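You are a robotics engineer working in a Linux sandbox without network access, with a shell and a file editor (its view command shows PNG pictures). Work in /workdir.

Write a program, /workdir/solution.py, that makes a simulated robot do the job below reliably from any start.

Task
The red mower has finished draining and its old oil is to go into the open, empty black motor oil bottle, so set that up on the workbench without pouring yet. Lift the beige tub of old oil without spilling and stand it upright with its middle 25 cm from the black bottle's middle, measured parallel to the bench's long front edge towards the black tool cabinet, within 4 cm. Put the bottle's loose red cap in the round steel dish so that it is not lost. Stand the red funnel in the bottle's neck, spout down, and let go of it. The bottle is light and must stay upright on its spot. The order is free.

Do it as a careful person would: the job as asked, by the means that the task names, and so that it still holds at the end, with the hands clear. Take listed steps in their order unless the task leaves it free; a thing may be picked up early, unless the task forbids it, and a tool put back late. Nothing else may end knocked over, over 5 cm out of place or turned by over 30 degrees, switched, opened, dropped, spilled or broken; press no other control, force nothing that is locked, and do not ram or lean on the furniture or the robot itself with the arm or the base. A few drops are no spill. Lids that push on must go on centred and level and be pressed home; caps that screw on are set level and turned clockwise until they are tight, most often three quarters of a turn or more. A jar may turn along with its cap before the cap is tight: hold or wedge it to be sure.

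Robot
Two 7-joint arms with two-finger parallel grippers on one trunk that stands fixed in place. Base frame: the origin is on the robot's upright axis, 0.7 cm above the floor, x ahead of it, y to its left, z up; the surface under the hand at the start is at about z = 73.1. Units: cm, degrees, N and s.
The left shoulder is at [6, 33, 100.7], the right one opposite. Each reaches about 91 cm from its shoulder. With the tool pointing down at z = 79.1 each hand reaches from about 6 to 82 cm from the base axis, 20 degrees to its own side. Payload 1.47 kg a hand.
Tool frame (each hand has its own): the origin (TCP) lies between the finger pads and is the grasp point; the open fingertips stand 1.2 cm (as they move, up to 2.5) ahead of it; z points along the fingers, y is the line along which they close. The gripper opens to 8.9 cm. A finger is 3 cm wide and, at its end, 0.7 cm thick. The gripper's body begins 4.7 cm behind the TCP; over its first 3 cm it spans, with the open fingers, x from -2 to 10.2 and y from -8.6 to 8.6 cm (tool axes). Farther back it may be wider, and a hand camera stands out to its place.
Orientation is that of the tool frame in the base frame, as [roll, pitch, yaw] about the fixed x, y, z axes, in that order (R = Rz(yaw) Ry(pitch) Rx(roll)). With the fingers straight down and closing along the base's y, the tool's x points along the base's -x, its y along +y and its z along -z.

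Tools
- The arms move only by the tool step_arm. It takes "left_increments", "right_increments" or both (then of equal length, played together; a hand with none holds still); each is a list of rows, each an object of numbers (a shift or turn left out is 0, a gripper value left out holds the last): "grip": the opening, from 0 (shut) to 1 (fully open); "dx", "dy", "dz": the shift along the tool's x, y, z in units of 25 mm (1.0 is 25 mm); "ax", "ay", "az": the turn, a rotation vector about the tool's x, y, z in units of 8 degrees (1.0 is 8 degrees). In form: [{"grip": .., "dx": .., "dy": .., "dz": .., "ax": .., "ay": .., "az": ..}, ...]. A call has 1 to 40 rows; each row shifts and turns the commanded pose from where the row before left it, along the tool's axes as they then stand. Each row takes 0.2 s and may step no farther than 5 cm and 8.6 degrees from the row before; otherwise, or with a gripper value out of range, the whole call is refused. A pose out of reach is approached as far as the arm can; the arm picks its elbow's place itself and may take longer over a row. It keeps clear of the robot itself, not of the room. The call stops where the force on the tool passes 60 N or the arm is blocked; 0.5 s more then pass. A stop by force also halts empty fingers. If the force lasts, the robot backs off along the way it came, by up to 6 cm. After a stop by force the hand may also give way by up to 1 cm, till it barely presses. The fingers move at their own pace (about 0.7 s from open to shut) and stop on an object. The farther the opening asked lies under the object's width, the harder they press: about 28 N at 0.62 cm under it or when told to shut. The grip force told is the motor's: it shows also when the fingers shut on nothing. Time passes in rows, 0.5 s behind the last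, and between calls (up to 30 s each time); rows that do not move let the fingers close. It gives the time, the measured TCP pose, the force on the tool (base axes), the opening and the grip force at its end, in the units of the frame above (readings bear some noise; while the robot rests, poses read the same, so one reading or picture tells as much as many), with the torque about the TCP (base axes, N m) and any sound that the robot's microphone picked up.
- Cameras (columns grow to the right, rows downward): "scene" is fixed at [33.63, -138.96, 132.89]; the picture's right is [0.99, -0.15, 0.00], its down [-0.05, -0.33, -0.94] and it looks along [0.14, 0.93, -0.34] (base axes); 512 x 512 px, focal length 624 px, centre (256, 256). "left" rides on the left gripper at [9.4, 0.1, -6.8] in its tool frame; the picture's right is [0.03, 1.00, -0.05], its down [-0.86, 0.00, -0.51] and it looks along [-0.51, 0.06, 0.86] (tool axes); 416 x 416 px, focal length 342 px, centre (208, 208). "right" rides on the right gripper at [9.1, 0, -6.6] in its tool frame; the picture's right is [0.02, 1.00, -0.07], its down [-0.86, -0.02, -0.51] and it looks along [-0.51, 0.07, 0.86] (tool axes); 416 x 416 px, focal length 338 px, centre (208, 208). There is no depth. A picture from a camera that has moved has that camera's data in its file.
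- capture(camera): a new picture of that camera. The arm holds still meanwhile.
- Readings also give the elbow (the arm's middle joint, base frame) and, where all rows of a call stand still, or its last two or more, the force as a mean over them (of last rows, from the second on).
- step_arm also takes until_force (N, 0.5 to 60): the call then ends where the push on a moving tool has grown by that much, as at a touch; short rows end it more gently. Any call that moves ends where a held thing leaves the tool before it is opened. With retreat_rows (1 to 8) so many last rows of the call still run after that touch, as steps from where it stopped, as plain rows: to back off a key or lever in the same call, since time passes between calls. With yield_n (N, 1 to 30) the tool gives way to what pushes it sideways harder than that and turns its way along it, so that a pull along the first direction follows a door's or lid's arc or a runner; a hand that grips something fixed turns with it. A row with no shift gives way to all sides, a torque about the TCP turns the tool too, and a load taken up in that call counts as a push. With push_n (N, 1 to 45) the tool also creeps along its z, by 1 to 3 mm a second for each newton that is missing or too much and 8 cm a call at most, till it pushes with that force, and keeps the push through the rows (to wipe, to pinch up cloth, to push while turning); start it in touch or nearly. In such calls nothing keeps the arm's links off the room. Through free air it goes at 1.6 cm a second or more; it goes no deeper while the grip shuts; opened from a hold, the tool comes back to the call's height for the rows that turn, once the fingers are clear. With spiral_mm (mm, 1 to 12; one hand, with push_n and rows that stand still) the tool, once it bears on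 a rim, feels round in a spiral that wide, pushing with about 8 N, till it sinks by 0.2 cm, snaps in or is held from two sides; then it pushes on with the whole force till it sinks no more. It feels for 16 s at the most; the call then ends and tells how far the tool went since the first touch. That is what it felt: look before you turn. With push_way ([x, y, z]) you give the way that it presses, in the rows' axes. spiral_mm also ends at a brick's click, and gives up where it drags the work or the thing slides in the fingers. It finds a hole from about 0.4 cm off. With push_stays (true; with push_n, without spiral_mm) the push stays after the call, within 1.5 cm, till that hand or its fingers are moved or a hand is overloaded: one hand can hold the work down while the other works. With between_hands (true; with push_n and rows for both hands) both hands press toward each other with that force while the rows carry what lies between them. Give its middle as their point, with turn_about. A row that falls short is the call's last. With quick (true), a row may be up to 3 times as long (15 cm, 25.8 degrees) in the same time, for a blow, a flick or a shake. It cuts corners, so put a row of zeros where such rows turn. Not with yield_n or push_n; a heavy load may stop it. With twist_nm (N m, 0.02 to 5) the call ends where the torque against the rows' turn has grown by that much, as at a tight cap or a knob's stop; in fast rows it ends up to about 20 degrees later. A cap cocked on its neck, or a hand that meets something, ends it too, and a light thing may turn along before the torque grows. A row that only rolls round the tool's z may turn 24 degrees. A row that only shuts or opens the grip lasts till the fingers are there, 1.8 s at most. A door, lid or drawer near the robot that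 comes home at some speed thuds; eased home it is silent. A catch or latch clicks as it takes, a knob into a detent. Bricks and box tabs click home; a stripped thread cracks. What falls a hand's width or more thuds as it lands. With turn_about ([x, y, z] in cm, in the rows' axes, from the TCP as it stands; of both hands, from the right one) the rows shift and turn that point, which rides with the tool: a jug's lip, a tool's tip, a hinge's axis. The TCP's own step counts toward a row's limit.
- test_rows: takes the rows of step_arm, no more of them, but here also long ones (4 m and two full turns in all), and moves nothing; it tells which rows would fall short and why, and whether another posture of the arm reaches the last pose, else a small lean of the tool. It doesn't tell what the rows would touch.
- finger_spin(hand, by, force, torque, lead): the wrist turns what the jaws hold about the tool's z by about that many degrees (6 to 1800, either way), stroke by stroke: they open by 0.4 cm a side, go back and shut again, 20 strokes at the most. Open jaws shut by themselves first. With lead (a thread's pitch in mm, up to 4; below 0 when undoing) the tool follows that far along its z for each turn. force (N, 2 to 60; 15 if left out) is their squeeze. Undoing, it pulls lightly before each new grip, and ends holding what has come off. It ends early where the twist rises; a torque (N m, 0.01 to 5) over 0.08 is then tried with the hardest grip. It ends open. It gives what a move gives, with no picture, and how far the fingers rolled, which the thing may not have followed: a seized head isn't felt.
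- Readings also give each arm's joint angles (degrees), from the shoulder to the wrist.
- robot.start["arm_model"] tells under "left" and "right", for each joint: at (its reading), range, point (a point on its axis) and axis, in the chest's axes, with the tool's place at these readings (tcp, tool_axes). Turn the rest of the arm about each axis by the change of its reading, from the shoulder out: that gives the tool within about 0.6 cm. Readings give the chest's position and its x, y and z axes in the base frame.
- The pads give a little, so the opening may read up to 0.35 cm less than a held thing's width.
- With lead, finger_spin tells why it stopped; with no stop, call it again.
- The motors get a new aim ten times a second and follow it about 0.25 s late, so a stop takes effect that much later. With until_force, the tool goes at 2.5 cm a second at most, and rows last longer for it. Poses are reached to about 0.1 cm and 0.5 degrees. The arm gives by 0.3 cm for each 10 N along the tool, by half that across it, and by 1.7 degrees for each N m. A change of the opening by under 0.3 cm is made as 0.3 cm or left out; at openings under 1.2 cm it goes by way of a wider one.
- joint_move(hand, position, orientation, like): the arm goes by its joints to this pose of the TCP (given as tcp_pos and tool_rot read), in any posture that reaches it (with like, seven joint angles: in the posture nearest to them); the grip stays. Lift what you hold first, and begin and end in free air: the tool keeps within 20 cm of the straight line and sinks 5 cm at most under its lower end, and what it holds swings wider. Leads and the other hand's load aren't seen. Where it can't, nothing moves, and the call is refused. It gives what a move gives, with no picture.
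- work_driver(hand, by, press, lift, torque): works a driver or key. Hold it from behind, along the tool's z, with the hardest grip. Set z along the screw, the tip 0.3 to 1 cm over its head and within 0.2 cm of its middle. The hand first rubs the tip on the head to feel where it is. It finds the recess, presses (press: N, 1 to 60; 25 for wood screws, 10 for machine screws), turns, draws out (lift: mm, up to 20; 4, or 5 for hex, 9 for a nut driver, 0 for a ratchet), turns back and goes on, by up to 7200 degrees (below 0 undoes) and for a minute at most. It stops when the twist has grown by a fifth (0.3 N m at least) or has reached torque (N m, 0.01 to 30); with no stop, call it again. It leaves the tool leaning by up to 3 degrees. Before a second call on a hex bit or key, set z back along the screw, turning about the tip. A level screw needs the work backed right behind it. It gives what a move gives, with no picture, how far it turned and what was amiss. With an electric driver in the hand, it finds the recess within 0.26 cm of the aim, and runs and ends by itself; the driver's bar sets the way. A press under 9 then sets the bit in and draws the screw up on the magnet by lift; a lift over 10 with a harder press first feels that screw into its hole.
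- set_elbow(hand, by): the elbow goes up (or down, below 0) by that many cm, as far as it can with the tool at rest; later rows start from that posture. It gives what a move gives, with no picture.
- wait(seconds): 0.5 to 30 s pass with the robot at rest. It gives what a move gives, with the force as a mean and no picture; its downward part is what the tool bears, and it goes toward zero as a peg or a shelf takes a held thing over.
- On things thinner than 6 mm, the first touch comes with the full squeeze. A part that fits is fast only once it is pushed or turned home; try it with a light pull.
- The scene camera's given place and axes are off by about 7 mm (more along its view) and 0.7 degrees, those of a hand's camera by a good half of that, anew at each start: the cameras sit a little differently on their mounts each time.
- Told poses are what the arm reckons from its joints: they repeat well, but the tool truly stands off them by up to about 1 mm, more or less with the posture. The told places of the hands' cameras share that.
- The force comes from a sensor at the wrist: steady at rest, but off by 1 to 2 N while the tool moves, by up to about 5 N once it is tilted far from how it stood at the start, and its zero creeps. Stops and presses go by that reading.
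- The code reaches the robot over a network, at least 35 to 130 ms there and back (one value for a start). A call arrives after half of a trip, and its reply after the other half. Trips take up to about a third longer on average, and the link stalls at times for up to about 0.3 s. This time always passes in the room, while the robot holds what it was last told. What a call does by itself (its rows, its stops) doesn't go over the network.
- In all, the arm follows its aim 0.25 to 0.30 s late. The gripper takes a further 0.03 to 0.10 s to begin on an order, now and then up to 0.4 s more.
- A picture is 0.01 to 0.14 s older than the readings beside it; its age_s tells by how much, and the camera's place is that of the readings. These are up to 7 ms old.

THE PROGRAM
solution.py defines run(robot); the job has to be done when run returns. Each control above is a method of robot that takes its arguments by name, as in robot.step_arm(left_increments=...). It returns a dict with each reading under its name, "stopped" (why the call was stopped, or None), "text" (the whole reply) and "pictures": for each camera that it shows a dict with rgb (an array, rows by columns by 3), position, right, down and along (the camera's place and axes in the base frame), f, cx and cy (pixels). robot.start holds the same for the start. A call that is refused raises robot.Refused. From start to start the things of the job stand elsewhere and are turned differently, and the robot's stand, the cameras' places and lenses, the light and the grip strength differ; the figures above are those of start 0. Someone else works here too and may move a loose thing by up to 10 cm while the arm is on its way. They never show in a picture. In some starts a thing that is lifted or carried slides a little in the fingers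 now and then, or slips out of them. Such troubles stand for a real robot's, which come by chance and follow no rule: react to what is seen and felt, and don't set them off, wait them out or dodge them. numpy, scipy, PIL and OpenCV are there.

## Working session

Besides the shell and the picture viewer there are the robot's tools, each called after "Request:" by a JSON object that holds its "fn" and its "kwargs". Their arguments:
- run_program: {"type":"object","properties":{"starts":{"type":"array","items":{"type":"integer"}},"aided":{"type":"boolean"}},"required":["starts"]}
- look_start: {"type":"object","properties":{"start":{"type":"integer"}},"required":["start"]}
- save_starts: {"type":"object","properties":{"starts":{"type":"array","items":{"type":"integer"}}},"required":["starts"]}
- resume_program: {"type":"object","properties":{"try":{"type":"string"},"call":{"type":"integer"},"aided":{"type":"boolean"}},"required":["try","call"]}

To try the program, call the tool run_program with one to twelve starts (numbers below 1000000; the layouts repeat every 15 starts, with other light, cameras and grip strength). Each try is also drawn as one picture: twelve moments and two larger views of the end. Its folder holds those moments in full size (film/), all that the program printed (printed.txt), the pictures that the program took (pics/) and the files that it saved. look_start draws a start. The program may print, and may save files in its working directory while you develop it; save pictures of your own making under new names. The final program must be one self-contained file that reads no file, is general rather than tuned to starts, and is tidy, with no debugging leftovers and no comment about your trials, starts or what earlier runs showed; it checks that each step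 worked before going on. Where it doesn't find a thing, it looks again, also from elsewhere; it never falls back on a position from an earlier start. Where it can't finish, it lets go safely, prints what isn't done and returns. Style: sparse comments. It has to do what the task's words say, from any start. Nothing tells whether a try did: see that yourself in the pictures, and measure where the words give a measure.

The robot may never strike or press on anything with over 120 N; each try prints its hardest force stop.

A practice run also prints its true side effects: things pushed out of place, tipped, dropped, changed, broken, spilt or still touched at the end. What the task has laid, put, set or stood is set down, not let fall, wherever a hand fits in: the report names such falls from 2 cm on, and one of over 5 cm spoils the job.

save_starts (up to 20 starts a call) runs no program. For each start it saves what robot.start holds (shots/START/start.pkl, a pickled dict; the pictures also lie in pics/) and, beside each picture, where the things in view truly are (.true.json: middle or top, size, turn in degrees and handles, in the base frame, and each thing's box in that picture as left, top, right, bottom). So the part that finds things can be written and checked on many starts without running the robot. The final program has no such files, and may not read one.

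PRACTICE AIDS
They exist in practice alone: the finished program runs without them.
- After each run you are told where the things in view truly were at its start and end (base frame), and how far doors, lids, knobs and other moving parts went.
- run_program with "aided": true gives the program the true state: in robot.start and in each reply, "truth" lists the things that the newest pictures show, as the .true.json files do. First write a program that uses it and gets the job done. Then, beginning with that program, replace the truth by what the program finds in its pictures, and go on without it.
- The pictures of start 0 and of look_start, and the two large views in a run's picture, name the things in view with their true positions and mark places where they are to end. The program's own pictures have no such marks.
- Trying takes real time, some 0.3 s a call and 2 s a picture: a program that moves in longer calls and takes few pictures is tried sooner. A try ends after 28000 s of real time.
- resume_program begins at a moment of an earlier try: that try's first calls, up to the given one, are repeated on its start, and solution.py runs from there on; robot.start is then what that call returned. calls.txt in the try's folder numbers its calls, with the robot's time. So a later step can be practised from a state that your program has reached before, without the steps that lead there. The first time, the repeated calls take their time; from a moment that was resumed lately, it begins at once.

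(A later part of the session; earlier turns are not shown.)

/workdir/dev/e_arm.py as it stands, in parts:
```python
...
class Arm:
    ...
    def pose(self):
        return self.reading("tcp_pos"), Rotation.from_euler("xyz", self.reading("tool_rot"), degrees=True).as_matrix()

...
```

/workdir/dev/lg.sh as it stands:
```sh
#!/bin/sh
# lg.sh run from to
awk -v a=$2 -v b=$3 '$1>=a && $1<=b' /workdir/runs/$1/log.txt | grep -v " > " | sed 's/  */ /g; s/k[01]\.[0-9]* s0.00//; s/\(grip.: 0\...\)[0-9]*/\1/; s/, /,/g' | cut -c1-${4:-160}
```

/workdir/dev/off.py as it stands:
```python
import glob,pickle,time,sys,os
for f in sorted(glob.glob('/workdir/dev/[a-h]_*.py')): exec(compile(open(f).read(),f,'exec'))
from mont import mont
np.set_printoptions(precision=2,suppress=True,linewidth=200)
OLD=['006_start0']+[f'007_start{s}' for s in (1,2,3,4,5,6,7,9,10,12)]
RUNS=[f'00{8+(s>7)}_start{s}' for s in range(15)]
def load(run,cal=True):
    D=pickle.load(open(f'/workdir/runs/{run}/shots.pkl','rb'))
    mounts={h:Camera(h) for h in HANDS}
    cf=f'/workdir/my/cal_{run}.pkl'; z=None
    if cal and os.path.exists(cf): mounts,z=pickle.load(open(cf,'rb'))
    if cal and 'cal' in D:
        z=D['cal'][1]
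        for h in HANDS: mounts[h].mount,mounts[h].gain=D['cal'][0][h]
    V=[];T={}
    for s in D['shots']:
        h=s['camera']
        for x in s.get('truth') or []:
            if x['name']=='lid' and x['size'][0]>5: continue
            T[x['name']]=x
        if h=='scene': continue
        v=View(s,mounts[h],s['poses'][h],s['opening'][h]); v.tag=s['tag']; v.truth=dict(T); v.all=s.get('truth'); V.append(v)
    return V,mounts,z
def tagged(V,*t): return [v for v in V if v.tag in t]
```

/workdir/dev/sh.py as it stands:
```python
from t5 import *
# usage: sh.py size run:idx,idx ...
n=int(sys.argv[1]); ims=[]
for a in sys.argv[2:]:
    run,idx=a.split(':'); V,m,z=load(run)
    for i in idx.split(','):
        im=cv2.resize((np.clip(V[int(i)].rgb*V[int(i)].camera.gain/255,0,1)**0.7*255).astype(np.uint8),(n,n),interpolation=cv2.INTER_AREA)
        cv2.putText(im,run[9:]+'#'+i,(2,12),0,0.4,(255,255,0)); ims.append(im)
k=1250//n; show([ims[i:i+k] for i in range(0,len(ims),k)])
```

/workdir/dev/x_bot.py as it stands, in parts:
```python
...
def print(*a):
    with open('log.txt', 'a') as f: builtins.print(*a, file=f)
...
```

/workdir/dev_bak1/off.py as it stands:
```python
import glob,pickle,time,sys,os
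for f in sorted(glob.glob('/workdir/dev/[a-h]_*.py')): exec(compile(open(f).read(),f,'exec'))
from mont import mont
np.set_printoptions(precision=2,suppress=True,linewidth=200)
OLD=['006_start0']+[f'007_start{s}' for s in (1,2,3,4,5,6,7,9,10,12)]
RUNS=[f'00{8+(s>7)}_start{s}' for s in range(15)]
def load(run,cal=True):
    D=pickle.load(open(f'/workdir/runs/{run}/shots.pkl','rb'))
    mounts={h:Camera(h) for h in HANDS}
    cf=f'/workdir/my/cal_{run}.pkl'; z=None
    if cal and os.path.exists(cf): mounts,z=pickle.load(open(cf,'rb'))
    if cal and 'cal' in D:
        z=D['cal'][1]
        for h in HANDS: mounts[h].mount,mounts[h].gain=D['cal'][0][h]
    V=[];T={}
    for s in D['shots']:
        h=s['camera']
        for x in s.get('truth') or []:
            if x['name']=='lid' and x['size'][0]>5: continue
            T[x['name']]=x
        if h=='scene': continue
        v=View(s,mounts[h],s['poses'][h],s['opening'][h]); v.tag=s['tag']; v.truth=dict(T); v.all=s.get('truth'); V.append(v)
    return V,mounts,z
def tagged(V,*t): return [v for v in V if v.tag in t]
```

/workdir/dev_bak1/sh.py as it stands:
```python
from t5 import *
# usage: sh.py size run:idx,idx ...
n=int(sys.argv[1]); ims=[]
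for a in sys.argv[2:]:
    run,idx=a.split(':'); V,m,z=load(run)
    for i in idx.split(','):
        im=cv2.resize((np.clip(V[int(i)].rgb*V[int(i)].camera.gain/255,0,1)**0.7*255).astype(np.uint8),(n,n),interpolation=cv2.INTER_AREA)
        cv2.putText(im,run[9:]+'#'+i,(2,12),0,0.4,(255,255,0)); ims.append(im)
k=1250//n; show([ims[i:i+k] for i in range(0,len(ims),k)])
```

```bash
cd /workdir/dev; sh lg.sh 014_start107 92 135 190; python3 sh.py 400 014_start107:40,41,42,43,44,45
```

```text
 92 164.5 ~ step_ l {'grip': 1.0} [52.49,24.91,116.84] F [-0.1,1.5,0.6] o 8.88 q [-13,-16,6,111,38,72,106] 
 93 164.5 ~ look l #31
 94 164.5 ~ look r #32
 94 164.5 < sight_funnel right holds Funnel([ 65.68 1.8 117.38] [ 0.02 -0.01 -1. ] ) tip [ 65.93 1.71 104.49] 0.0s ('TRUE',[66.6,2.4,111.0],179)
 94 164.5 < note Neck([66.01 1.67 99.46] [-0. 0. 1.] k1.05 s0.94) 0.0s ('TRUE',[65.8,1.9,89.5],0)
 95 165.8 ~ step_ r 2 [60.61,1.68,114.54] F [-0.2,-0.4,-0.5] o 0.65 q [38,14,0,82,-23,60,-44] 
 96 165.8 ~ look r #33
 97 165.8 ~ look l #34
 97 165.8 < sight_funnel right holds Funnel([ 65.94 1.75 115.07] [-0.01 0.03 -1. ] ) tip [ 65.75 2.09 102.18] 0.0s ('TRUE',[66.8,2.4,108.6],179)
 98 167.0 ~ step_ r 1 [60.64,1.6,114.04] F [0.0,-0.3,-0.4] o 0.65 q [39,14,0,83,-25,59,-42] 
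 99 168.8 ~ step_ r 10 [60.74,1.53,113.13] F [0.0,-0.1,0.9] o 0.65 q [39,14,0,84,-25,58,-42] STOP stopped in row 6 (right hand): the force on the tool changed by as much as was asked; the 
100 169.8 ~ step_ r 1 [60.67,1.57,114.33] F [0.1,-0.3,-0.3] o 0.65 q [39,14,0,82,-25,60,-43] 
101 169.8 ~ look r #35
102 169.8 ~ look l #36
102 169.8 < sight_funnel right holds Funnel([ 65.95 1.72 115.07] [ 0.01 -0. -1. ] ) tip [ 66.11 1.69 102.18] 0.0s ('TRUE',[67.0,2.1,108.5],178)
103 170.8 ~ step_ r 1 [60.77,1.58,113.85] F [0.1,-0.2,-0.6] o 0.65 q [38,14,0,82,-24,60,-43] 
104 172.5 ~ step_ r 10 [60.77,1.51,113.2] F [0.0,-0.3,1.3] o 0.65 q [38,14,0,83,-24,59,-43] STOP stopped in row 6 (right hand): the force on the tool changed by as much as was asked; the 
105 173.4 ~ step_ r 1 [60.63,1.49,114.2] F [0.2,-0.2,-0.6] o 0.65 q [38,14,0,81,-24,60,-44] 
106 173.4 ~ look r #37
107 173.4 ~ look l #38
107 173.4 < sight_funnel right holds Funnel([ 65.92 1.61 114.84] [ 0. 0. -1.] ) tip [ 65.93 1.62 101.94] 0.0s ('TRUE',[66.9,2.1,108.3],179)
108 174.4 ~ step_ r 1 [60.76,1.6,113.94] F [-0.1,-0.2,-0.4] o 0.65 q [38,14,0,82,-24,60,-43] 
109 176.1 ~ step_ r 10 [60.76,1.51,113.18] F [0.0,-0.2,1.0] o 0.65 q [38,14,0,83,-24,59,-43] STOP stopped in row 6 (right hand): the force on the tool changed by as much as was asked; the 
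110 177.1 ~ step_ r 1 [60.68,1.58,114.28] F [0.0,-0.4,-0.3] o 0.65 q [38,14,0,81,-24,61,-43] 
111 177.1 ~ look r #39
112 177.1 ~ look l #40
112 177.1 < sight_funnel right holds Funnel([ 65.99 1.71 114.96] [ 0. -0. -1.] ) tip [ 66.04 1.65 102.06] 0.0s ('TRUE',[66.9,2.2,108.4],179)
113 178.1 ~ step_ r 1 [60.7,1.49,113.92] F [-0.1,-0.4,-0.2] o 0.65 q [38,14,0,81,-23,60,-44] 
114 180.7 ~ step_ r 10 [60.74,1.58,111.46] F [0.0,-0.1,-0.4] o 0.65 q [38,14,0,86,-25,57,-42] 
115 180.7 ~ look r #41
116 180.7 ~ look l #42
116 180.7 < sight_funnel right holds Funnel([ 65.94 1.73 112.18] [-0.01 0.01 -1. ] ) tip [65.87 1.86 99.28] 0.0s ('TRUE',[67.0,2.1,105.6],179)
117 185.5 ~ step_ r 22 [60.82,1.67,107.3] F [-0.2,0.2,0.9] o 0.65 q [38,14,0,92,-28,50,-38] STOP stopped in row 20 (right hand): the force on the tool changed by as much as was asked; the 
117 185.5 < note Funnel([ 66.01 1.82 108.07] [ 0. 0. -1.] ) 0.0s ('TRUE',[67.0,2.1,105.6],179)
118 186.5 ~ step_ r {'grip': 0.33} [60.81,1.55,107.29] F [0.0,-0.1,-0.3] o 3.0 q [38,14,0,92,-28,51,-38] 
119 188.3 ~ step_ r 6 [56.43,1.75,113.91] F [0.0,-0.6,-0.6] o 3.0 q [40,8,2,90,-27,60,-38] 
120 192.4 ~ joint r 0 [40.04,-45.99,124.03] F [0.2,0.1,-1.2] o 3.0 q [-24,-15,0,87,4,106,119] 
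121 193.7 ~ step_ l 3 [56.74,17.74,121.61] F [-0.4,0.9,0.7] o 8.88 q [-8,1,17,82,19,82,128] 
122 193.7 ~ look l #43
123 196.8 ~ step_ l 8 [42.1,45.95,123.95] F [0.1,-0.1,0.1] o 8.88 q [-20,-9,0,80,0,108,75] 
124 200.1 ~ step_ r 9 [56.68,-14.44,121.73] F [0.1,-0.5,0.1] o 3.0 q [-7,2,20,81,18,80,133] 
125 202.1 ~ step_ r {'grip': 1.0} [56.74,-14.36,121.65] F [-0.1,-0.4,-0.1] o 8.83 q [-7,2,20,81,18,80,132] 
126 202.1 ~ look r #44
127 208.2 ~ joint r 0 [47.5,1.63,121.6] F [0.0,-0.2,-0.2] o 8.83 q [32,2,16,81,-19,80,-132] 
128 208.2 ~ look r #45
128 208.2 < funnel_seated False 0.4s 
129 214.2 ~ joint r 0 [40.0,-46.0,123.99] F [0.3,-0.1,0.3] o 8.83 q [-21,-15,-2,87,4,105,120] {'heard': 'thud'}
130 216.6 ~ step_ l 5 [46.84,34.83,127.97] F [-0.1,1.0,0.6] o 8.88 q [-20,-11,0,82,28,102,108] 
131 216.6 ~ look l #46
132 218.4 ~ step_ l 5 [41.94,45.99,123.92] F [-0.3,-0.4,0.0] o 8.88 q [-19,-9,-1,81,0,108,75] 
133 220.0 ~ step_ r 5 [46.87,-31.39,128.2] F [-0.5,-0.5,1.5] o 8.88 q [-14,-13,0,85,27,99,112] 
134 220.0 ~ look r #47
134 220.0 < note Neck([68.45 6.87 99.45] [0. 0. 1.] k1.05 s0.81) 0.0s ('TRUE',[68.4,7.1,89.5],0)
135 223.3 ~ step_ r 8 [56.98,-14.07,107.14] F [0.1,0.0,0.5] o 8.83 q [-2,6,20,96,7,70,136] 
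```

View /workdir/my/a.png

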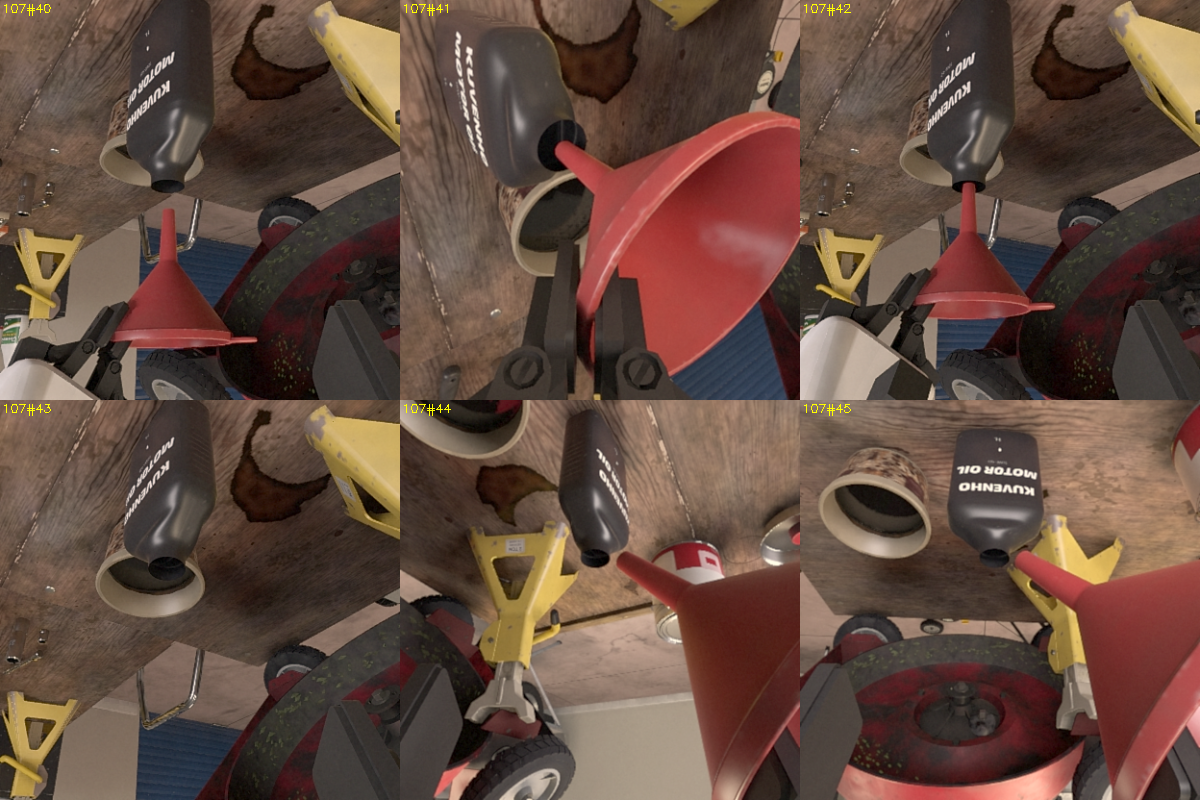

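```bash
cd /workdir/dev; cat b_view.py
```

```text
# ---------------------------------------------------------------- pictures

def fingertip(opening):
    """How far the fingertips stand ahead of the TCP."""
    return 2.5 - 1.3 * (opening / 8.9) ** 2.5


def corners(xs, ys, zs):
    return np.array([[x, y, z] for x in xs for y in ys for z in zs], float)


def sample(image, uv, outside=0):
    flat = uv.reshape(-1, 2).astype(np.float32)
    grid = np.pad(flat, ((0, -len(flat) % 1024), (0, 0))).reshape(-1, 1024, 2)
    out = cv2.remap(image, grid, None, cv2.INTER_LINEAR, borderValue=(outside,) * 4)
    return out.reshape((-1,) + image.shape[2:])[:len(flat)].reshape(uv.shape[:-1] + image.shape[2:])


def ramp(value, none, full):
    return np.clip((value - none) / (full - none), 0, 1)


class Camera:
    """Corrections to a hand camera's told place and to its colours."""

    def __init__(self, hand):
        self.hand, self.mount, self.gain = hand, np.zeros(6), np.ones(3, np.float32)


class View:
    def __init__(self, picture, camera, pose, opening):
        self.camera, self.hand, self.pose = camera, camera.hand, pose
        self.rgb = np.asarray(picture["rgb"]).astype(np.float32)
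        self.told_place = np.array(picture["position"], float)
        self.told_axes = np.column_stack([picture[k] for k in ("right", "down", "along")])
        self.f, self.centre = picture["f"], np.array([picture["cx"], picture["cy"]]) - 0.5
        self.clear = np.zeros(self.rgb.shape[:2], np.float32)
        self.clear[2:-2, 2:-2] = 1
        half, tip = opening / 2, fingertip(opening)
        for side in (-1, 1):
            finger = np.vstack([corners((-1.9, 1.9), (half - 0.3, half + 2.0), (tip + 0.3,)),
                                corners((-1.9, 2.2), (half - 0.3, half + 4.0), (-3.0,))]) * [1, side, 1]
            self.fill(self.clear, pose[0] + finger @ pose[1].T, 0)

    def placed(self, mount=None):
        mount = self.camera.mount if mount is None else mount
        return self.told_place + self.told_axes @ mount[:3], self.told_axes @ matrix(mount[3:])

    def project(self, points):
        place, axes = self.placed()
        local = (points - place) @ axes
        depth = local[..., 2:]
        return np.where(depth > 1, self.f * local[..., :2] / np.maximum(depth, 1) + self.centre, -1e4)

    def onto(self, uv, z, mount=None):
        """Where the rays through these pixels meet the level plane at z."""
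        place, axes = self.placed(mount)
        rays = np.concatenate([(uv - self.centre) / self.f, np.ones_like(uv[..., :1])], -1) @ axes.T
        return place + rays * (z - place[2]) / rays[..., 2:]

    def sees(self, points):
        return sample(self.clear, self.project(points)) > 0.99

    def fill(self, image, points, value):
        uv = self.project(points)
        uv = uv[(np.abs(uv) < 9e3).all(-1)]
        if len(uv) > 2:
            cv2.fillConvexPoly(image, cv2.convexHull(np.round(uv).astype(np.int32)), value)

    @cached_property
    def grey(self):
        return blur(self.rgb.mean(-1), 0.8)

    @cached_property
    def colour(self):
        return blur(self.rgb, 0.8) * self.camera.gain

    @cached_property
    def tint(self):
        """Shortfall of green and of blue against red."""
        r, g, b = np.moveaxis(self.colour, -1, 0)
        return (r - g) / (r + 12), (r - b) / (r + 12)

    @cached_property
    def red(self):
        green, blue = self.tint
        return ramp(green - 0.7 * np.maximum(blue - green, 0), 0.2, 0.48)

    @cached_property
    def wood(self):
        green, blue = (blur(t, 1.0) for t in self.tint)
        return ramp(blue, 0.16, 0.26) * ramp(green, 0.1, 0.16) * ramp(green, 0.42, 0.35) * ramp(blue - green, 0.34, 0.27)

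    @cached_property
    def shade(self):
        """Brightness against that of the wood."""
        return self.grey / np.median(np.r_[self.grey[self.wood > 0.5], 70])

    @cached_property
    def neutral(self):
        green, blue = self.tint
        return ramp(np.abs(blue), 0.28, 0.16) * ramp(np.abs(green), 0.2, 0.13)

    @cached_property
    def beige(self):
        green, blue = self.tint
        return 0.6 * np.log(self.grey + 10) - 3 * np.abs(green - 0.1) - np.abs(blue - 0.27)

    @cached_property
    def gloom(self):
        return -np.log(self.grey + 6)

    @cached_property
    def pale(self):
        green, blue = self.tint
        return ramp(self.beige - np.median(self.beige), 0.1, 0.35) * ramp(blue, 0.08, 0.16) * ramp(green, 0.22, 0.17)

    @cached_property
    def dark(self):
        return ramp(self.grey, 85, 55) * (1 - self.wood * ramp(self.grey, 20, 35))

    @cached_property
    def dim(self):
        return ramp(self.shade, 1.0, 0.75)

    @cached_property
    def black(self):
        return ramp(self.grey, 85, 55) * self.neutral

    @cached_property
    def bare(self):
        return cv2.erode(((self.wood > 0.5) & (self.shade > 0.55) & (self.shade < 1.6)).astype(np.float32), None, iterations=2)

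    @cached_property
    def foreign(self):
        """Neither wood nor a stain or worn patch on it."""
        green, blue = (blur(t, 1.5) for t in self.tint)
        stain = (self.shade < 0.6) & (green > 0.14) & (green < 0.55) & (blue > 0.2)
        worn = (self.shade < 1.6) & (green > 0.09) & (blue > 0.15) & (blue < 0.3)
        return (((self.wood < 0.3) & ~stain & ~worn) | (self.shade > 1.9)).astype(np.float32)


def level_grid(z, cell, low=AREA[0], high=AREA[1]):
    x, y = np.meshgrid(np.arange(low[0], high[0], cell), np.arange(low[1], high[1], cell), indexing="ij")
    return np.stack([x, y, np.full_like(x, z, dtype=float)], -1)


def blur(image, sigma):
    return cv2.GaussianBlur(image.astype(np.float32), (0, 0), sigma)


def grain(view, grid, fine):
    """The picture's contrast-normalised texture laid onto a grid, and where it is valid."""
    uv = view.project(grid)
    flat = sample(np.log(view.grey + 8), uv)
    detail = blur(flat, fine) - blur(flat, 3)
    valid = cv2.erode((sample(view.clear, uv) > 0.99).astype(np.uint8), np.ones((9, 9), np.uint8))
    detail *= valid
    return detail / np.sqrt(blur(detail ** 2, 4) + 1e-4), valid


def rough_height(views):
    heights, scores = np.arange(64.0, 86.0, 0.75), []
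    for z in heights:
        layers = np.array([grain(v, level_grid(z, 0.7), 1.0)[0] for v in views])
        scores.append((layers.sum(0) ** 2 - (layers ** 2).sum(0)).sum())
    return heights[np.argmax(scores)]


def match_grain(views, z, reach):
    """Pixels of pairs of views that show the same spot of the bench top."""
    cell, half = 0.2, 14
    grid = level_grid(z, cell)
    layers = [grain(v, grid, 0.8) for v in views]
    span = half + reach
    matches = []
    for i, j in combinations(range(len(views)), 2):
        (a, seen_a), (b, seen_b) = layers[i], layers[j]
        both = cv2.erode(seen_a & seen_b, np.ones((2 * span + 1,) * 2, np.uint8), borderValue=0)
        spots = np.argwhere(both[::22, ::22]) * 22
        pairs = []
        for r, c in spots[::1 + len(spots) // 60]:
            score = cv2.matchTemplate(b[r - span:r + span + 1, c - span:c + span + 1],
                                      a[r - half:r + half + 1, c - half:c + half + 1], cv2.TM_CCOEFF_NORMED)
            m, n = np.unravel_index(score.argmax(), score.shape)
            if score[m, n] > 0.6 and 0 < m < 2 * reach and 0 < n < 2 * reach:
                shift = np.array([m + peak_offset(*score[m - 1:m + 2, n]), n + peak_offset(*score[m, n - 1:n + 2])])
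                pairs.append((grid[r, c], grid[r, c] + np.r_[(shift - reach) * cell, 0]))
        if len(pairs) > 3:
            pairs = np.array(pairs)
            matches.append((views[i], views[i].project(pairs[:, 0]), views[j], views[j].project(pairs[:, 1])))
    return matches


def peak_offset(before, at, after):
    return np.clip(0.5 * (after - before) / np.maximum(2 * at - before - after, 1e-6), -0.5, 0.5)


def calibrate(views, cameras):
    """Adjusts the cameras' mounts till all views agree on the wood grain; gives the bench's height."""
    x = np.r_[np.zeros(12), rough_height(views)]
    spread = np.tile([0.3, 0.3, 0.6, 0.006, 0.006, 0.006], 2)

    def errors(x):
        mount = dict(zip(HANDS, (x[:6], x[6:12])))
        gaps = np.concatenate([(a.onto(p, x[12], mount[a.hand]) - b.onto(q, x[12], mount[b.hand]))[:, :2].ravel()
                               for a, p, b, q in matches])
        return np.r_[gaps / np.sqrt(1 + (gaps / slack) ** 2) / 0.2, x[:12] / spread]

    for reach, slack in ((13, 0.8), (4, 0.2)):
        matches = match_grain(views, x[12], reach)
        if len(matches) < 5:
            raise Failed("the bench top was not found")
        x = optimize.least_squares(errors, x, x_scale=np.r_[spread, 0.3], max_nfev=20, ftol=1e-4).x
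        cameras["left"].mount, cameras["right"].mount = x[:6], x[6:12]
    for hand in HANDS:
        wood = np.vstack([sample(view.rgb, uv) for a, p, b, q in matches for view, uv in ((a, p), (b, q))
                          if view.hand == hand])
        gain = WOOD / np.median(wood / (wood.sum(1, keepdims=True) + 1), 0)
        cameras[hand].gain = (gain / gain.mean()).astype(np.float32)
    return x[12]
```

```bash
cd /workdir/dev; cat c_find.py
```

```text
# ---------------------------------------------------------------- round things

class Solid:
    """A body of revolution, described by (radius, height) rings about its axis.

    pieces are the convex parts whose outline shows in the feature image, cover is a generous hull,
    and balls are rings of spheres (radius, height, size, count) that stand for it in clearance checks.
    """

    pieces, cover, balls, feature, contrast = (), (), (), "red", 0.3

    def __init__(self, origin, axis=UP, scale=1.0):
        self.origin, self.axis, self.scale = np.array(origin, float), unit(axis), scale
        self.support = 0.0

    def at(self, origin, axis=None):
        return type(self)(origin, self.axis if axis is None else axis, self.scale)

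    def carried(self, pose):
        return self.at(pose[0] + pose[1] @ self.origin, pose[1] @ self.axis)

    def turned(self, rot, pivot):
        return self.at(pivot + rot @ (self.origin - pivot), rot @ self.axis)

    def relative(self, pose):
        return self.at(pose[1].T @ (self.origin - pose[0]), pose[1].T @ self.axis)

    def along(self, height):
        return self.origin + self.axis * height * self.scale

    @property
    def middle(self):
        return self.origin

    @property
    def bottom(self):
        return min(self.rings(piece)[:, 2].min() for piece in self.pieces)

    def rings(self, piece, count=36):
        u, v = across(self.axis)
        t = np.linspace(0, 2 * np.pi, count, endpoint=False)[:, None]
        return np.vstack([self.along(h) + r * self.scale * (u * np.cos(t) + v * np.sin(t)) for r, h in piece])

    def spheres(self):
        return np.vstack([np.c_[self.rings(((r, h),), count), np.full(count, size * self.scale)]
                          for r, h, size, count in self.balls])

    def outline(self, view):
        """Points on the silhouette with their outward normals in the picture."""
        hulls = []
        for piece in self.pieces:
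            points = self.rings(piece)
            uv = view.project(points).astype(np.float32)
            if np.abs(uv).max() > 5e3:
                return np.zeros((0, 3)), np.zeros((0, 2))
            order = cv2.convexHull(uv, returnPoints=False).ravel()
            hulls.append((points[order], uv[order]))
        found = []
        for points, uv in hulls:
            edges = np.roll(uv, -1, 0) - uv
            ends = np.r_[0, np.cumsum(np.linalg.norm(edges, axis=1))]
            places = np.interp(np.linspace(0, ends[-1], 48, endpoint=False), ends, np.arange(len(ends)))
            i, share = places.astype(int), (places % 1)[:, None]
            spots = points[i] + share * (np.roll(points, -1, 0) - points)[i]
            keep = [all(other is uv or cv2.pointPolygonTest(other, tuple(p), True) < -2 for _, other in hulls)
                    for p in view.project(spots)]
            found.append((spots[keep], unit(edges[i, ::-1] * [1, -1] + 1e-9)[keep]))
        return tuple(np.vstack(part) for part in zip(*found))

    def edges(self, view, reach):
        """For visible outline points: how far out, in cm, the picture's edge lies (nan for none)."""
        points, normals = self.outline(view)
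        seen = view.sees(points) if len(points) else []
        points, normals = points[seen], normals[seen]
        if len(points) < 8:
            return None
        px = view.f / np.linalg.norm(points - view.placed()[0], axis=1)
        span = int(max(4, reach * px.mean()))
        steps = np.arange(-span - 3, span + 4)
        uv = view.project(points)[:, None] + normals[:, None] * steps[:, None]
        line = sample(getattr(view, self.feature), uv)
        line[sample(view.clear, uv) < 0.99] = np.nan
        drop = np.nan_to_num((line[:, :-4] + line[:, 1:-3] - line[:, 3:-1] - line[:, 4:]) / 2)
        best = 1 + np.argmax(drop[:, 1:-1] * (1 - 0.5 * (steps[3:-3] / span) ** 2), axis=1)
        before, peak, after = (drop[np.arange(len(best)), best + k] for k in (-1, 0, 1))
        gap = steps[best + 2] + peak_offset(before, peak, after) - 0.4
        return points, normals / px[:, None], np.where(peak > self.contrast, gap / px, np.nan)

    def fitted(self, views, freedom, reaches=(1.5, 1.0, 0.6, 0.3)):
        """Fits the outline to the views; freedom is the expected error in x, y, z, tilt and scale."""
        spread = np.array(freedom[:4] + freedom[3:]) + 1e-6
        u, v = across(self.axis)

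        def model(x):
            x = x * spread
            return type(self)(self.origin + x[:3], self.axis + x[3] * u + x[4] * v, self.scale + x[5])

        x, new = np.zeros(6), model(np.zeros(6))
        for reach in reaches:
            jac, gaps = [], []
            for view in views:
                found = new.edges(view, reach)
                if found is not None:
                    points, normals, gap = found
                    arm = points - new.origin
                    motions = [*np.eye(3), np.cross(v, arm), np.cross(-u, arm), arm]
                    jac.append(np.column_stack([((view.project(points + 1e-3 * m) - view.project(points))
                                                 * normals).sum(1) * 1e3 for m in motions]))
                    gaps.append(gap)
            if not gaps:
                return new
            jac, gaps = np.vstack(jac) * spread, np.concatenate(gaps)
            good = np.isfinite(gaps)
            jac, gaps, step = jac[good], gaps[good], np.zeros(6)
            for soft in (1.0, 0.5, 0.25, 0.25):
                weight = 30 / (1 + ((gaps - jac @ step) / (soft * reach)) ** 2) ** 2
                step = np.linalg.solve((jac.T * weight) @ jac + np.eye(6), (jac.T * weight) @ gaps - x)
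            x = x + step
            new = model(x)
        new.support = np.sum(np.abs(gaps - jac @ step) < 0.22) / max(len(good), 24)
        return new


class Funnel(Solid):
    """The origin is the middle of the mouth; the axis runs to the spout."""

    radius, length, slope = 5.6, 12.15, 36.0
    pieces = (((5.6, 0), (5.6, 0.65), (0.8, 7.0)), ((0.8, 7.0), (0.57, 12.15)))
    cover = ((8.3, -0.5), (7.0, 2.0), (1.3, 12.8))
    balls = ((4.7, 0.7, 1.1, 14), (2.2, 3.0, 1.5, 6), (0, 5.2, 1.8, 1), (0, 7.6, 1, 1), (0, 9.5, 1, 1), (0, 11.3, 1, 1))

    @property
    def middle(self):
        return self.along(3.0)

    @property
    def tip(self):
        return self.along(self.length)

    def lying(self, middle, yaw):
        dip = np.arctan2(5.6 - 0.8, 12.15 - 0.65)
        axis = heading(yaw) * np.cos(dip) - UP * np.sin(dip)
        return self.at(middle + (UP * (5.6 * np.cos(dip) + 0.65 * np.sin(dip)) - 2.5 * heading(yaw)) * self.scale, axis)

    def tab(self, views):
        """The direction in which the tab stands out from the rim, or None if it is hidden."""
        ring = self.rings(((6.6, 0.1),), 72)
        red, count = np.zeros(72), np.zeros(72)
        for view in views:
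            free = view.clear.copy()
            for piece in self.pieces:
                view.fill(free, self.rings([(r + 0.3, h) for r, h in piece]), 0)
            uv = view.project(ring)
            seen = sample(free, uv) > 0.99
            red += seen * sample(view.red, uv)
            count += seen
        share = ndimage.uniform_filter1d(red / np.maximum(count, 1), 3, mode="wrap")
        return unit(ring[share.argmax()] - self.along(0.1)) if share.max() > 0.5 else None


class Cone(Funnel):
    """What shows of the funnel once its spout is in the bottle."""

    pieces = Funnel.pieces[:1]


class Cap(Solid):
    """The origin is its middle."""

    radius, height = 1.92, 2.1
    pieces = (((1.92, -1.05), (1.92, 1.05)),)
    cover = ((2.7, -1.5), (2.7, 1.6))
    balls = ((0.95, 0, 1.05, 6),)


class Tub(Solid):
    """The origin is the middle of the rim."""

    radius, wall, height = 7.5, 6.7, 8.7
    pieces, feature, contrast = (((7.5, -1.0), (7.5, 0)),), "beige", 0.12
    cover = ((8.3, 0.5), (7.4, -8.7))
    balls = ((5.9, -1.4, 1.7, 18), (5.0, -4.2, 2.0, 12), (4.7, -6.7, 2.0, 12))

    @property
    def bottom(self):
        return self.along(-self.height)[2]


class Dish(Solid):
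    """The origin is the middle of the rim."""

    radius, height, floor = 7.2, 4.1, 1.4
    cover = ((8.4, 0.5), (7.8, -4.1))
    balls = ((6.7, -0.8, 0.9, 30), (6.0, -2.8, 1.1, 20))


class Neck(Solid):
    """The bottle's open mouth."""

    radius, height = 1.52, 20.55
    pieces, feature, contrast = (((1.52, 0),),), "gloom", 0.2


def bottle_spheres(neck, broad):
    body = [np.r_[neck.along(-h) + broad * side * neck.scale, 3.2 * neck.scale]
            for h in np.arange(6.0, 19, 2.4) for side in (-3.1, 0, 3.1)]
    return np.array(body + [np.r_[neck.along(-0.5), 2.0], np.r_[neck.along(-3.5), 3.0]])


# ---------------------------------------------------------------- finding things

def agreement(views, feature, grid, quorum=2.0):
    """Mean of a feature over the views that see each point, lessened where too few do."""
    total, count = np.zeros((2,) + grid.shape[:-1], np.float32)
    for view in views:
        uv = view.project(grid)
        seen = sample(view.clear, uv)
        total += seen * sample(getattr(view, feature), uv)
        count += seen
    return total / np.maximum(count, min(quorum, 0.5 + len(views) / 4))


def band_mean(image, inner, outer, cell):
    n = int(outer / cell) + 1
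    r = np.hypot(*np.mgrid[-n:n + 1, -n:n + 1]) * cell
    kernel = ((r >= inner) & (r <= outer)).astype(np.float32)
    return cv2.filter2D(image, -1, kernel / kernel.sum())


def ring_scores(views, grid, radii, cell):
    """How well the views agree on a circular edge in the grid's plane about each point, for each radius."""
    field, count = np.zeros(grid.shape[:2], complex), np.zeros(grid.shape[:2])
    for view in views:
        uv = view.project(grid)
        seen = cv2.erode(sample(view.clear, uv), np.ones((5, 5), np.uint8)) > 0.99
        gx, gy = np.gradient(blur(sample(view.gloom, uv), 0.6))
        field += seen * (gx + 1j * gy) ** 2 / (gx ** 2 + gy ** 2 + 0.08 ** 2)
        count += seen
    field /= np.maximum(count, min(3, len(views)))
    n = int(max(radii) / cell) + 4
    x, y = np.mgrid[-n:n + 1, -n:n + 1] * cell
    scores = []
    for radius in radii:
        weight = np.exp(-0.5 * ((np.hypot(x, y) - radius) / cell) ** 2)
        kernel = weight / weight.sum() * np.exp(2j * np.arctan2(y, x))
        scores.append(cv2.filter2D(field.real, -1, kernel.real) + cv2.filter2D(field.imag, -1, kernel.imag))
    return np.array(scores)


def peaks(score, grid, least, most):
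    spots = np.argwhere((score == ndimage.maximum_filter(score, 9)) & (score > least))
    return [grid[tuple(s)] for s in sorted(spots, key=lambda s: -score[tuple(s)])[:most]]


class Bench:
    """The bench top's height, front edge and left end."""

    def __init__(self, views, z):
        self.z = z
        grid = level_grid(z, 0.4)
        x, y = grid[..., 0], grid[..., 1]
        layers = [(v.placed()[0], sample(v.wood * ramp(v.shade, 0.45, 0.7), v.project(grid)),
                   cv2.erode(v.sees(grid).astype(np.uint8), None, iterations=3)) for v in views]

        def rise(way):
            """Where the wood begins along this way, in the views that look outwards over the edge."""
            total, count = np.zeros((2,) + x.shape)
            for place, wood, seen in layers:
                seen = seen * ((place - grid) @ way > 2)
                gx, gy = np.gradient(blur(wood, 0.8))
                total += seen * (gx * way[0] + gy * way[1])
                count += seen
            return total / np.maximum(count, 1)

        def line(step, part, yaw):
            bins = np.round((grid[part] @ heading(yaw) + 200) / 0.4).astype(int)
            mean = np.bincount(bins, step[part]) / np.maximum(np.bincount(bins), 0.9 * np.bincount(bins).max())
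            return mean.max(), yaw, mean.argmax() * 0.4 - 200

        step, part = rise(heading(0)), (x < 50) & (np.abs(y + 5) < 40)
        quality, yaw, self.front = max(line(step, part, yaw) for yaw in np.arange(-25, 25, 0.25))
        if quality < 0.08:
            raise Failed("the bench's front edge was not found")
        self.inward, self.rightward = heading(yaw), heading(yaw - 90)
        quality, _, end = line(rise(self.rightward), np.abs(self.depth(grid) - 17) < 15, yaw - 90)
        self.end = end if quality > 0.1 else -AREA[1, 1]

    def depth(self, points):
        return points @ self.inward - self.front

    def holds(self, points, margin=0.0):
        return (np.abs(self.depth(points) - 33) < 33 - margin) & (points @ self.rightward > self.end + margin)

    def grid(self, height, cell, near=None, span=26.0):
        if near is None:
            return level_grid(self.z + height, cell)
        return level_grid(self.z + height, cell, near[:2] - span, near[:2] + span)


def best_supported(things, least):
    return max((t for t in things if t.support >= least), key=lambda t: t.support, default=None)


def find_funnel(views, bench, known=None, near=None):
    """Tries it mouth down, then on its side, then leaning on something in any way."""
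    grid = bench.grid(4.0, 0.5, near)
    score = blur(agreement(views, "red", grid), 5) * bench.holds(grid)
    model = known or Funnel(np.zeros(3), UP, 1.02)
    sizing = 0.0 if known else 0.04

    def guesses(spot):
        foot = spot - 4.0 * UP
        yield model.at(foot, UP), 0.04, 0.0
        for yaw in range(0, 360, 30):
            yield model.lying(foot, yaw), 0.05, 0.1
        for rise, yaw in product((0.3, -1.5, 1.5, -0.3) if known else (), range(0, 360, 45)):
            axis = unit(heading(yaw) + rise * UP)
            yield model.at(spot + (1.5 - 3 * axis[2]) * UP - 3 * axis, axis), 3.0, 0.6

    found = []
    for spot in peaks(score, grid, 0.35, 4):
        seeing = [v for v in views if v.sees(spot)]
        for guess, height, tilt in guesses(spot) if len(seeing) > 1 else ():
            if best_supported(found, 0.87):
                break
            fit = (guess.fitted(seeing, (2, 2, height / 2, tilt ** 2, 0), (2.5, 1.5))
                   .fitted(seeing, (1, 1, height, tilt, sizing), (2.5, 1.5, 0.8, 0.4)))
            if 0.88 < fit.scale < 1.16 and -1 < fit.bottom - bench.z < 6:
                found.append(fit)
    return best_supported(found, 0.68)


def find_cap(views, bench, known=None, near=None, floor=0.0):
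    grid = bench.grid(floor + 1.4, 0.4, near)
    red = agreement(views, "red", grid)
    score = (band_mean(red, 0, 1.7, 0.4) - 1.5 * band_mean(red, 3.5, 5, 0.4)) * bench.holds(grid, -1)
    model = known or Cap(np.zeros(3), UP, 1.02)
    sizing = 0.0 if known else 0.04
    found = []
    for spot in peaks(score, grid, 0.25, 4):
        seeing = [v for v in views if v.sees(spot)]
        flat = model.at(spot + UP * (Cap.height / 2 * model.scale - 1.4), UP)
        found.append(flat.fitted(seeing, (2, 2, 0.02, 0, sizing), (1.2, 0.6, 0.3)))
        if found[-1].support < 0.97:
            found += [model.at(spot + UP * (Cap.radius * model.scale - 1.4), heading(yaw))
                      .fitted(seeing, (2, 2, 0.02, 0.1, 0), (1.2, 0.6, 0.3)) for yaw in range(0, 180, 30)]
    return best_supported([c for c in found if 0.85 < c.scale < 1.2], 0.7)


def find_tub(views, bench, known=None, near=None):
    scale = known.scale if known else 1.02
    grid = bench.grid(Tub.height * scale, 0.3, near)
    rim = agreement(views, "pale", grid)
    oil = band_mean(agreement(views, "dark", grid - 2.5 * UP), 0, 3, 0.3)
    score = (band_mean(rim, 6.2 * scale, 7.4 * scale, 0.3) - band_mean(rim, 8.6 * scale, 10 * scale, 0.3))
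    freedom = (1, 1, 0.02, 0, 0) if known else (1, 1, 0.4, 0, 0.05)
    found = [Tub(spot, UP, scale).fitted([v for v in views if v.sees(spot)], freedom)
             for spot in peaks(score * ramp(oil, 0.1, 0.4) * bench.holds(grid, 3), grid, 0.15, 3)]
    return best_supported([t for t in found if 0.85 < t.scale < 1.2], 0.55)


def find_dish(views, bench, known=None, near=None):
    steel, wood = (band_mean(agreement(views, feature, bench.grid(2.5, 0.3, near)), 0, 5.5, 0.3)
                   for feature in ("neutral", "bare"))
    found = []
    for scale in [known.scale] if known else (0.95, 1.01, 1.07):
        grid = bench.grid(Dish.height * scale, 0.3, near)
        rings = ring_scores(views, grid, Dish.radius * scale + np.array([-0.5, -0.1]), 0.3).max(0)
        score = rings * ramp(steel, 0.1, 0.4) * ramp(wood, 0.4, 0.15) * bench.holds(grid, 3)
        found.append(Dish(grid[np.unravel_index(score.argmax(), score.shape)], UP, scale))
        found[-1].support = score.max()
    return best_supported(found, 0.22)


def find_neck(views, bench, known=None, near=None):
    grid = bench.grid(0, 0.5, near)
    body = np.min([band_mean(agreement(views, feature, grid + UP * h), 0, r, 0.5)
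                   for feature, h, r in (("dim", 3, 2.5), ("black", 15, 2.5), ("black", 18.5, 1.5))], axis=0)
    heights = [known.origin[2] - bench.z] if known else np.arange(18.8, 23.6, 0.3)
    freedom = (0.5, 0.5, 0.03, 0, 0) if known else (0.5, 0.5, 0.5, 0, 0.01)
    found = []
    for spot in peaks(blur(body, 2) * bench.holds(grid, 2), grid, 0.2, 4):
        seeing = [v for v in views if v.sees(spot + UP * Neck.height)]
        best = (0.0, None)
        for height in heights if seeing else ():
            patch = bench.grid(height, 0.15, spot, 7)
            dark = ramp(band_mean(agreement(seeing, "grey", patch, 0.5), 0, 1.1, 0.15), 45, 10)
            score = ring_scores(seeing, patch, [Neck.radius * height / Neck.height], 0.15)[0] * dark
            if score.max() > best[0]:
                best = score.max(), Neck(patch[np.unravel_index(score.argmax(), score.shape)], UP, height / Neck.height)
        if best[0] > 0.1:
            found.append(best[1].fitted(seeing, freedom, (0.5, 0.3, 0.2)))
    return best_supported(found, 0.6)


def find_seated_funnel(views, bench, known, neck):
    grid = bench.grid(neck.origin[2] - bench.z + 5, 0.5, neck.origin, 16)
    spots = [neck.origin + 5 * UP] + peaks(blur(agreement(views, "red", grid), 5), grid, 0.35, 2)
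    found = [Cone(spot + 2.6 * UP, -UP, known.scale).fitted(views, (1.5, 1.5, 0.6, 0.15, 0), (2, 1.5, 1, 0.6, 0.3))
             for spot in spots]
    return best_supported([f for f in found if 2 < neck.origin[2] - f.tip[2] < 8 and angle(f.axis, -UP) < 25], 0.5)
```

```bash
cd /workdir/dev; cat > t26.py <<'E'
from off import *
D=pickle.load(open('/workdir/runs/014_start107/shots.pkl','rb'))
for i,s in enumerate(D['shots']):
    if 26<=i<=50:
        h=s['camera']; p=s['poses'][h]
        print(i,s['n'],h,s['tag'],p[0],[(x['name'],x['centre'],x['tilt'],x.get('turn')) for x in s['truth'] if x['name'] in('funnel','motor oil bottle')])
V,m,z=load('014_start107')
for i in (44,45):
    v=V[i]; x=[x for x in v.all if x['name']=='funnel']
    print(x, v.pose[1].T@(np.array(x[0]['centre'])-v.pose[0]) if x else None)
v=V[41];x=[x for x in v.all if x['name']=='funnel']; print(x, v.pose[1].T@(np.array(x[0]['centre'])-v.pose[0]))
E
python3 t26.py; ls ../runs/014_start107 ../runs/014_start107/film; sh lg.sh 014_start107 70 92 200; python3 sh.py 620 014_start107:41,44
```

```text
26 68 left pick [ 35.39 -17.52  93.75] [('funnel', [28.9, -18.9, 84.4], 0, None), ('motor oil bottle', [65.8, 1.9, 89.5], 0, None)]
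27 78 right locate [ 40.85 -33.13 112.44] [('funnel', [38.6, -15.5, 80.6], 113, None), ('motor oil bottle', [65.8, 1.9, 89.5], 0, None)]
28 80 right locate [ 51.48 -27.22 112.41] [('funnel', [38.6, -15.5, 80.6], 113, None), ('motor oil bottle', [65.8, 1.9, 89.5], 0, None)]
29 83 right pick [ 45.54 -16.28  95.49] [('funnel', [38.6, -15.5, 80.6], 113, None), ('motor oil bottle', [65.8, 1.9, 89.5], 0, None)]
30 87 right line_up [ 43.04 -16.27  93.2 ] [('funnel', [49.4, -15.7, 87.6], 177, None), ('motor oil bottle', [65.8, 1.9, 89.5], 0, None)]
31 93 left line_up [ 52.49  24.91 116.84] [('funnel', [66.6, 2.4, 111.0], 179, None), ('motor oil bottle', [65.8, 1.9, 89.5], 0, None)]
32 94 right line_up [ 60.33   1.83 116.86] [('funnel', [66.6, 2.4, 111.0], 179, None), ('motor oil bottle', [65.8, 1.9, 89.5], 0, None)]
33 96 right insert [ 60.61   1.68 114.54] [('funnel', [66.8, 2.4, 108.6], 179, None), ('motor oil bottle', [65.8, 1.9, 89.5], 0, None)]
34 97 left insert [ 52.49  24.91 116.84] [('funnel', [66.8, 2.4, 108.6], 179, None), ('motor oil bottle', [65.8, 1.9, 89.5], 0, None)]
35 101 right insert [ 60.67   1.57 114.33] [('funnel', [67.0, 2.1, 108.5], 178, None), ('motor oil bottle', [65.8, 1.9, 89.5], 0, None)]
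36 102 left insert [ 52.49  24.91 116.84] [('funnel', [67.0, 2.1, 108.5], 178, None), ('motor oil bottle', [65.8, 1.9, 89.5], 0, None)]
37 106 right insert [ 60.63   1.49 114.2 ] [('funnel', [66.9, 2.1, 108.3], 179, None), ('motor oil bottle', [65.8, 1.9, 89.5], 0, None)]
38 107 left insert [ 52.49  24.91 116.84] [('funnel', [66.9, 2.1, 108.3], 179, None), ('motor oil bottle', [65.8, 1.9, 89.5], 0, None)]
39 111 right insert [ 60.68   1.58 114.28] [('funnel', [66.9, 2.2, 108.4], 179, None), ('motor oil bottle', [65.8, 1.9, 89.5], 0, None)]
40 112 left insert [ 52.48  24.91 116.85] [('funnel', [66.9, 2.2, 108.4], 179, None), ('motor oil bottle', [65.8, 1.9, 89.5], 0, None)]
41 115 right insert [ 60.74   1.58 111.46] [('funnel', [67.0, 2.1, 105.6], 179, None), ('motor oil bottle', [65.9, 1.8, 89.5], 0, None)]
42 116 left insert [ 52.49  24.91 116.84] [('funnel', [67.0, 2.1, 105.6], 179, None), ('motor oil bottle', [65.9, 1.8, 89.5], 0, None)]
43 122 left funnel_seated [ 56.74  17.74 121.61] [('funnel', [38.1, -43.4, 115.6], 147, None), ('motor oil bottle', [65.8, 1.9, 89.5], 0, None)]
44 126 right funnel_seated [ 56.74 -14.36 121.65] [('funnel', [52.6, -9.2, 114.9], 139, None), ('motor oil bottle', [65.8, 1.9, 89.5], 0, None)]
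45 128 right funnel_seated [ 47.5    1.63 121.6 ] [('funnel', [49.8, 7.8, 114.9], 139, None), ('motor oil bottle', [65.8, 1.9, 89.5], 0, None)]
46 131 left locate [ 46.84  34.83 127.97] [('funnel', [60.3, -4.8, 84.4], 0, None), ('motor oil bottle', [68.4, 7.1, 89.5], 0, None)]
47 134 right locate [ 46.87 -31.39 128.2 ] [('funnel', [60.3, -4.8, 84.4], 0, None), ('motor oil bottle', [68.4, 7.1, 89.5], 0, None)]
48 136 right locate [ 56.98 -14.07 107.14] [('funnel', [60.3, -4.8, 84.4], 0, None), ('motor oil bottle', [68.4, 7.1, 89.5], 0, None)]
49 139 right locate [ 50.4   10.66 107.32] [('funnel', [60.3, -4.8, 84.4], 0, None), ('motor oil bottle', [68.4, 7.1, 89.5], 0, None)]
50 143 right pick [ 60.08 -11.62  93.89] [('funnel', [60.3, -4.8, 84.4], 0, None), ('motor oil bottle', [68.4, 7.1, 89.5], 0, None)]
[{'name': 'funnel', 'centre': [52.6, -9.2, 114.9], 'size': [13.9, 11.8, 12.8], 'yaw': -171.0, 'tilt': 139, 'foot_top_z': [105.2, 124.6]}] [0.67 6.18 7.12]
[{'name': 'funnel', 'centre': [49.8, 7.8, 114.9], 'size': [13.9, 11.8, 12.8], 'yaw': 129.0, 'tilt': 139, 'foot_top_z': [105.2, 124.5]}] [0.73 6.15 7.06]
[{'name': 'funnel', 'centre': [67.0, 2.1, 105.6], 'size': [13.9, 11.8, 12.8], 'yaw': 44.0, 'tilt': 179, 'foot_top_z': [99.0, 112.2]}] [0.68 2.09 8.31]
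../runs/014_start107:
calls.txt
film
film.png
log.txt
pics
printed.txt
shots.pkl
solution.py

../runs/014_start107/film:
00_0s.png
01_26s.png
02_51s.png
03_73s.png
04_97s.png
05_123s.png
06_149s.png
07_185s.png
08_233s.png
09_294s.png
10_373s.png
11_459s.png
 70 118.2 ~ step_ l {'grip': 0.0} [29.42,-19.61,88.81] F [0.9,-1.2,-2.2] o 1.85 q [49,39,-1,84,48,85,51] 
 70 118.2 < pick Grasp(left [ 29.48 -19.64 88.84] z[-0.74 -0.27 -0.62] then=True) 1.7s 
 71 123.5 ~ step_ l 23 [34.03,-17.72,84.61] F [0.0,1.7,0.9] o 1.85 q [104,25,-40,123,-93,20,133] 
 72 126.5 ~ step_ l 12 [33.96,-17.74,81.67] F [-0.1,1.8,0.9] o 1.85 q [102,30,-38,121,-98,20,142] STOP stopped in row 12 (left hand): the force on the tool changed by as much as was asked; the 
 72 126.5 < note Funnel([ 43.7 -22.35 83.83] [-0.88 0.41 -0.25] ) 0.0s ('TRUE',[28.9,-18.9,84.4],0)
 73 127.7 ~ step_ l {'grip': 0.50} [33.94,-17.77,81.74] F [0.0,1.8,1.6] o 4.56 q [102,30,-38,121,-98,19,142] 
 74 129.5 ~ step_ l 6 [28.3,-14.98,86.63] F [0.0,1.7,1.8] o 4.56 q [110,13,-37,133,-91,30,132] 
 75 131.1 ~ step_ l 3 [28.23,-15.06,95.88] F [0.1,1.8,1.5] o 4.56 q [110,-2,-34,133,-79,39,112] 
 76 134.5 ~ joint l 0 [41.92,45.98,124.03] F [-0.1,0.0,-0.2] o 4.56 q [-18,-9,-1,81,0,108,75] 
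 77 136.5 ~ step_ r 7 [40.85,-33.13,112.44] F [0.1,-0.1,0.1] o 8.88 q [-7,-24,5,114,2,90,88] 
 78 136.5 ~ look r #27
 79 139.0 ~ step_ r 8 [51.48,-27.22,112.41] F [0.1,-0.1,-0.1] o 8.88 q [2,-3,5,94,0,89,37] 
 80 139.0 ~ look r #28
 80 139.0 < note Funnel([ 44.23 -16.32 83.61] [-0.92 0.02 -0.39] k1.06 s0.88) 0.0s ('TRUE',[38.6,-15.5,80.6],113)
 81 140.7 ~ step_ r {'grip': 0.40} [51.48,-27.23,112.44] F [0.1,0.1,-0.1] o 3.55 q [2,-3,5,94,0,89,37] 
 82 144.6 ~ step_ r 16 [45.54,-16.28,95.49] F [0.4,-0.2,0.3] o 3.55 q [6,17,13,97,7,95,-71] 
 83 144.6 ~ look r #29
 84 148.7 ~ step_ r 17 [41.38,-16.15,88.72] F [0.3,0.2,0.2] o 3.55 q [7,15,14,112,7,83,-72] 
 85 149.9 ~ step_ r {'grip': 0.0} [41.38,-16.16,88.73] F [0.1,-0.2,0.8] o 0.67 q [7,15,14,112,7,83,-71] 
 85 149.9 < pick Grasp(right [ 41.48 -16.28 88.59] z[-0.51 0.01 -0.86] then=True) 0.8s 
 86 153.4 ~ step_ r 14 [43.04,-16.27,93.2] F [0.1,-0.3,-0.1] o 0.67 q [-2,-30,32,162,-13,13,-46] 
 87 153.4 ~ look r #30
 87 153.4 < sight_funnel right holds Funnel([ 48.58 -16.31 93.87] [ 0.04 -0. -1. ] ) tip [ 49.09 -16.37 80.98] 0.0s ('TRUE',[49.4,-15.7,87.6],177)
 88 155.8 ~ step_ r 7 [42.97,-16.26,103.88] F [-0.1,-0.4,-0.6] o 0.65 q [9,-39,20,151,-8,34,-56] 
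 89 158.2 ~ joint r 0 [54.55,2.02,123.92] F [0.1,-0.4,-0.3] o 0.65 q [44,9,1,72,-25,75,-43] 
 90 160.8 ~ step_ r 10 [60.34,1.81,116.87] F [0.1,-0.6,-0.6] o 0.65 q [40,14,0,78,-24,63,-43] 
 91 163.3 ~ step_ l 7 [52.47,24.93,116.83] F [-0.1,1.5,0.5] o 4.56 q [-13,-16,6,111,38,72,106] 
 92 164.5 ~ step_ l {'grip': 1.0} [52.49,24.91,116.84] F [-0.1,1.5,0.6] o 8.88 q [-13,-16,6,111,38,72,106] 
```

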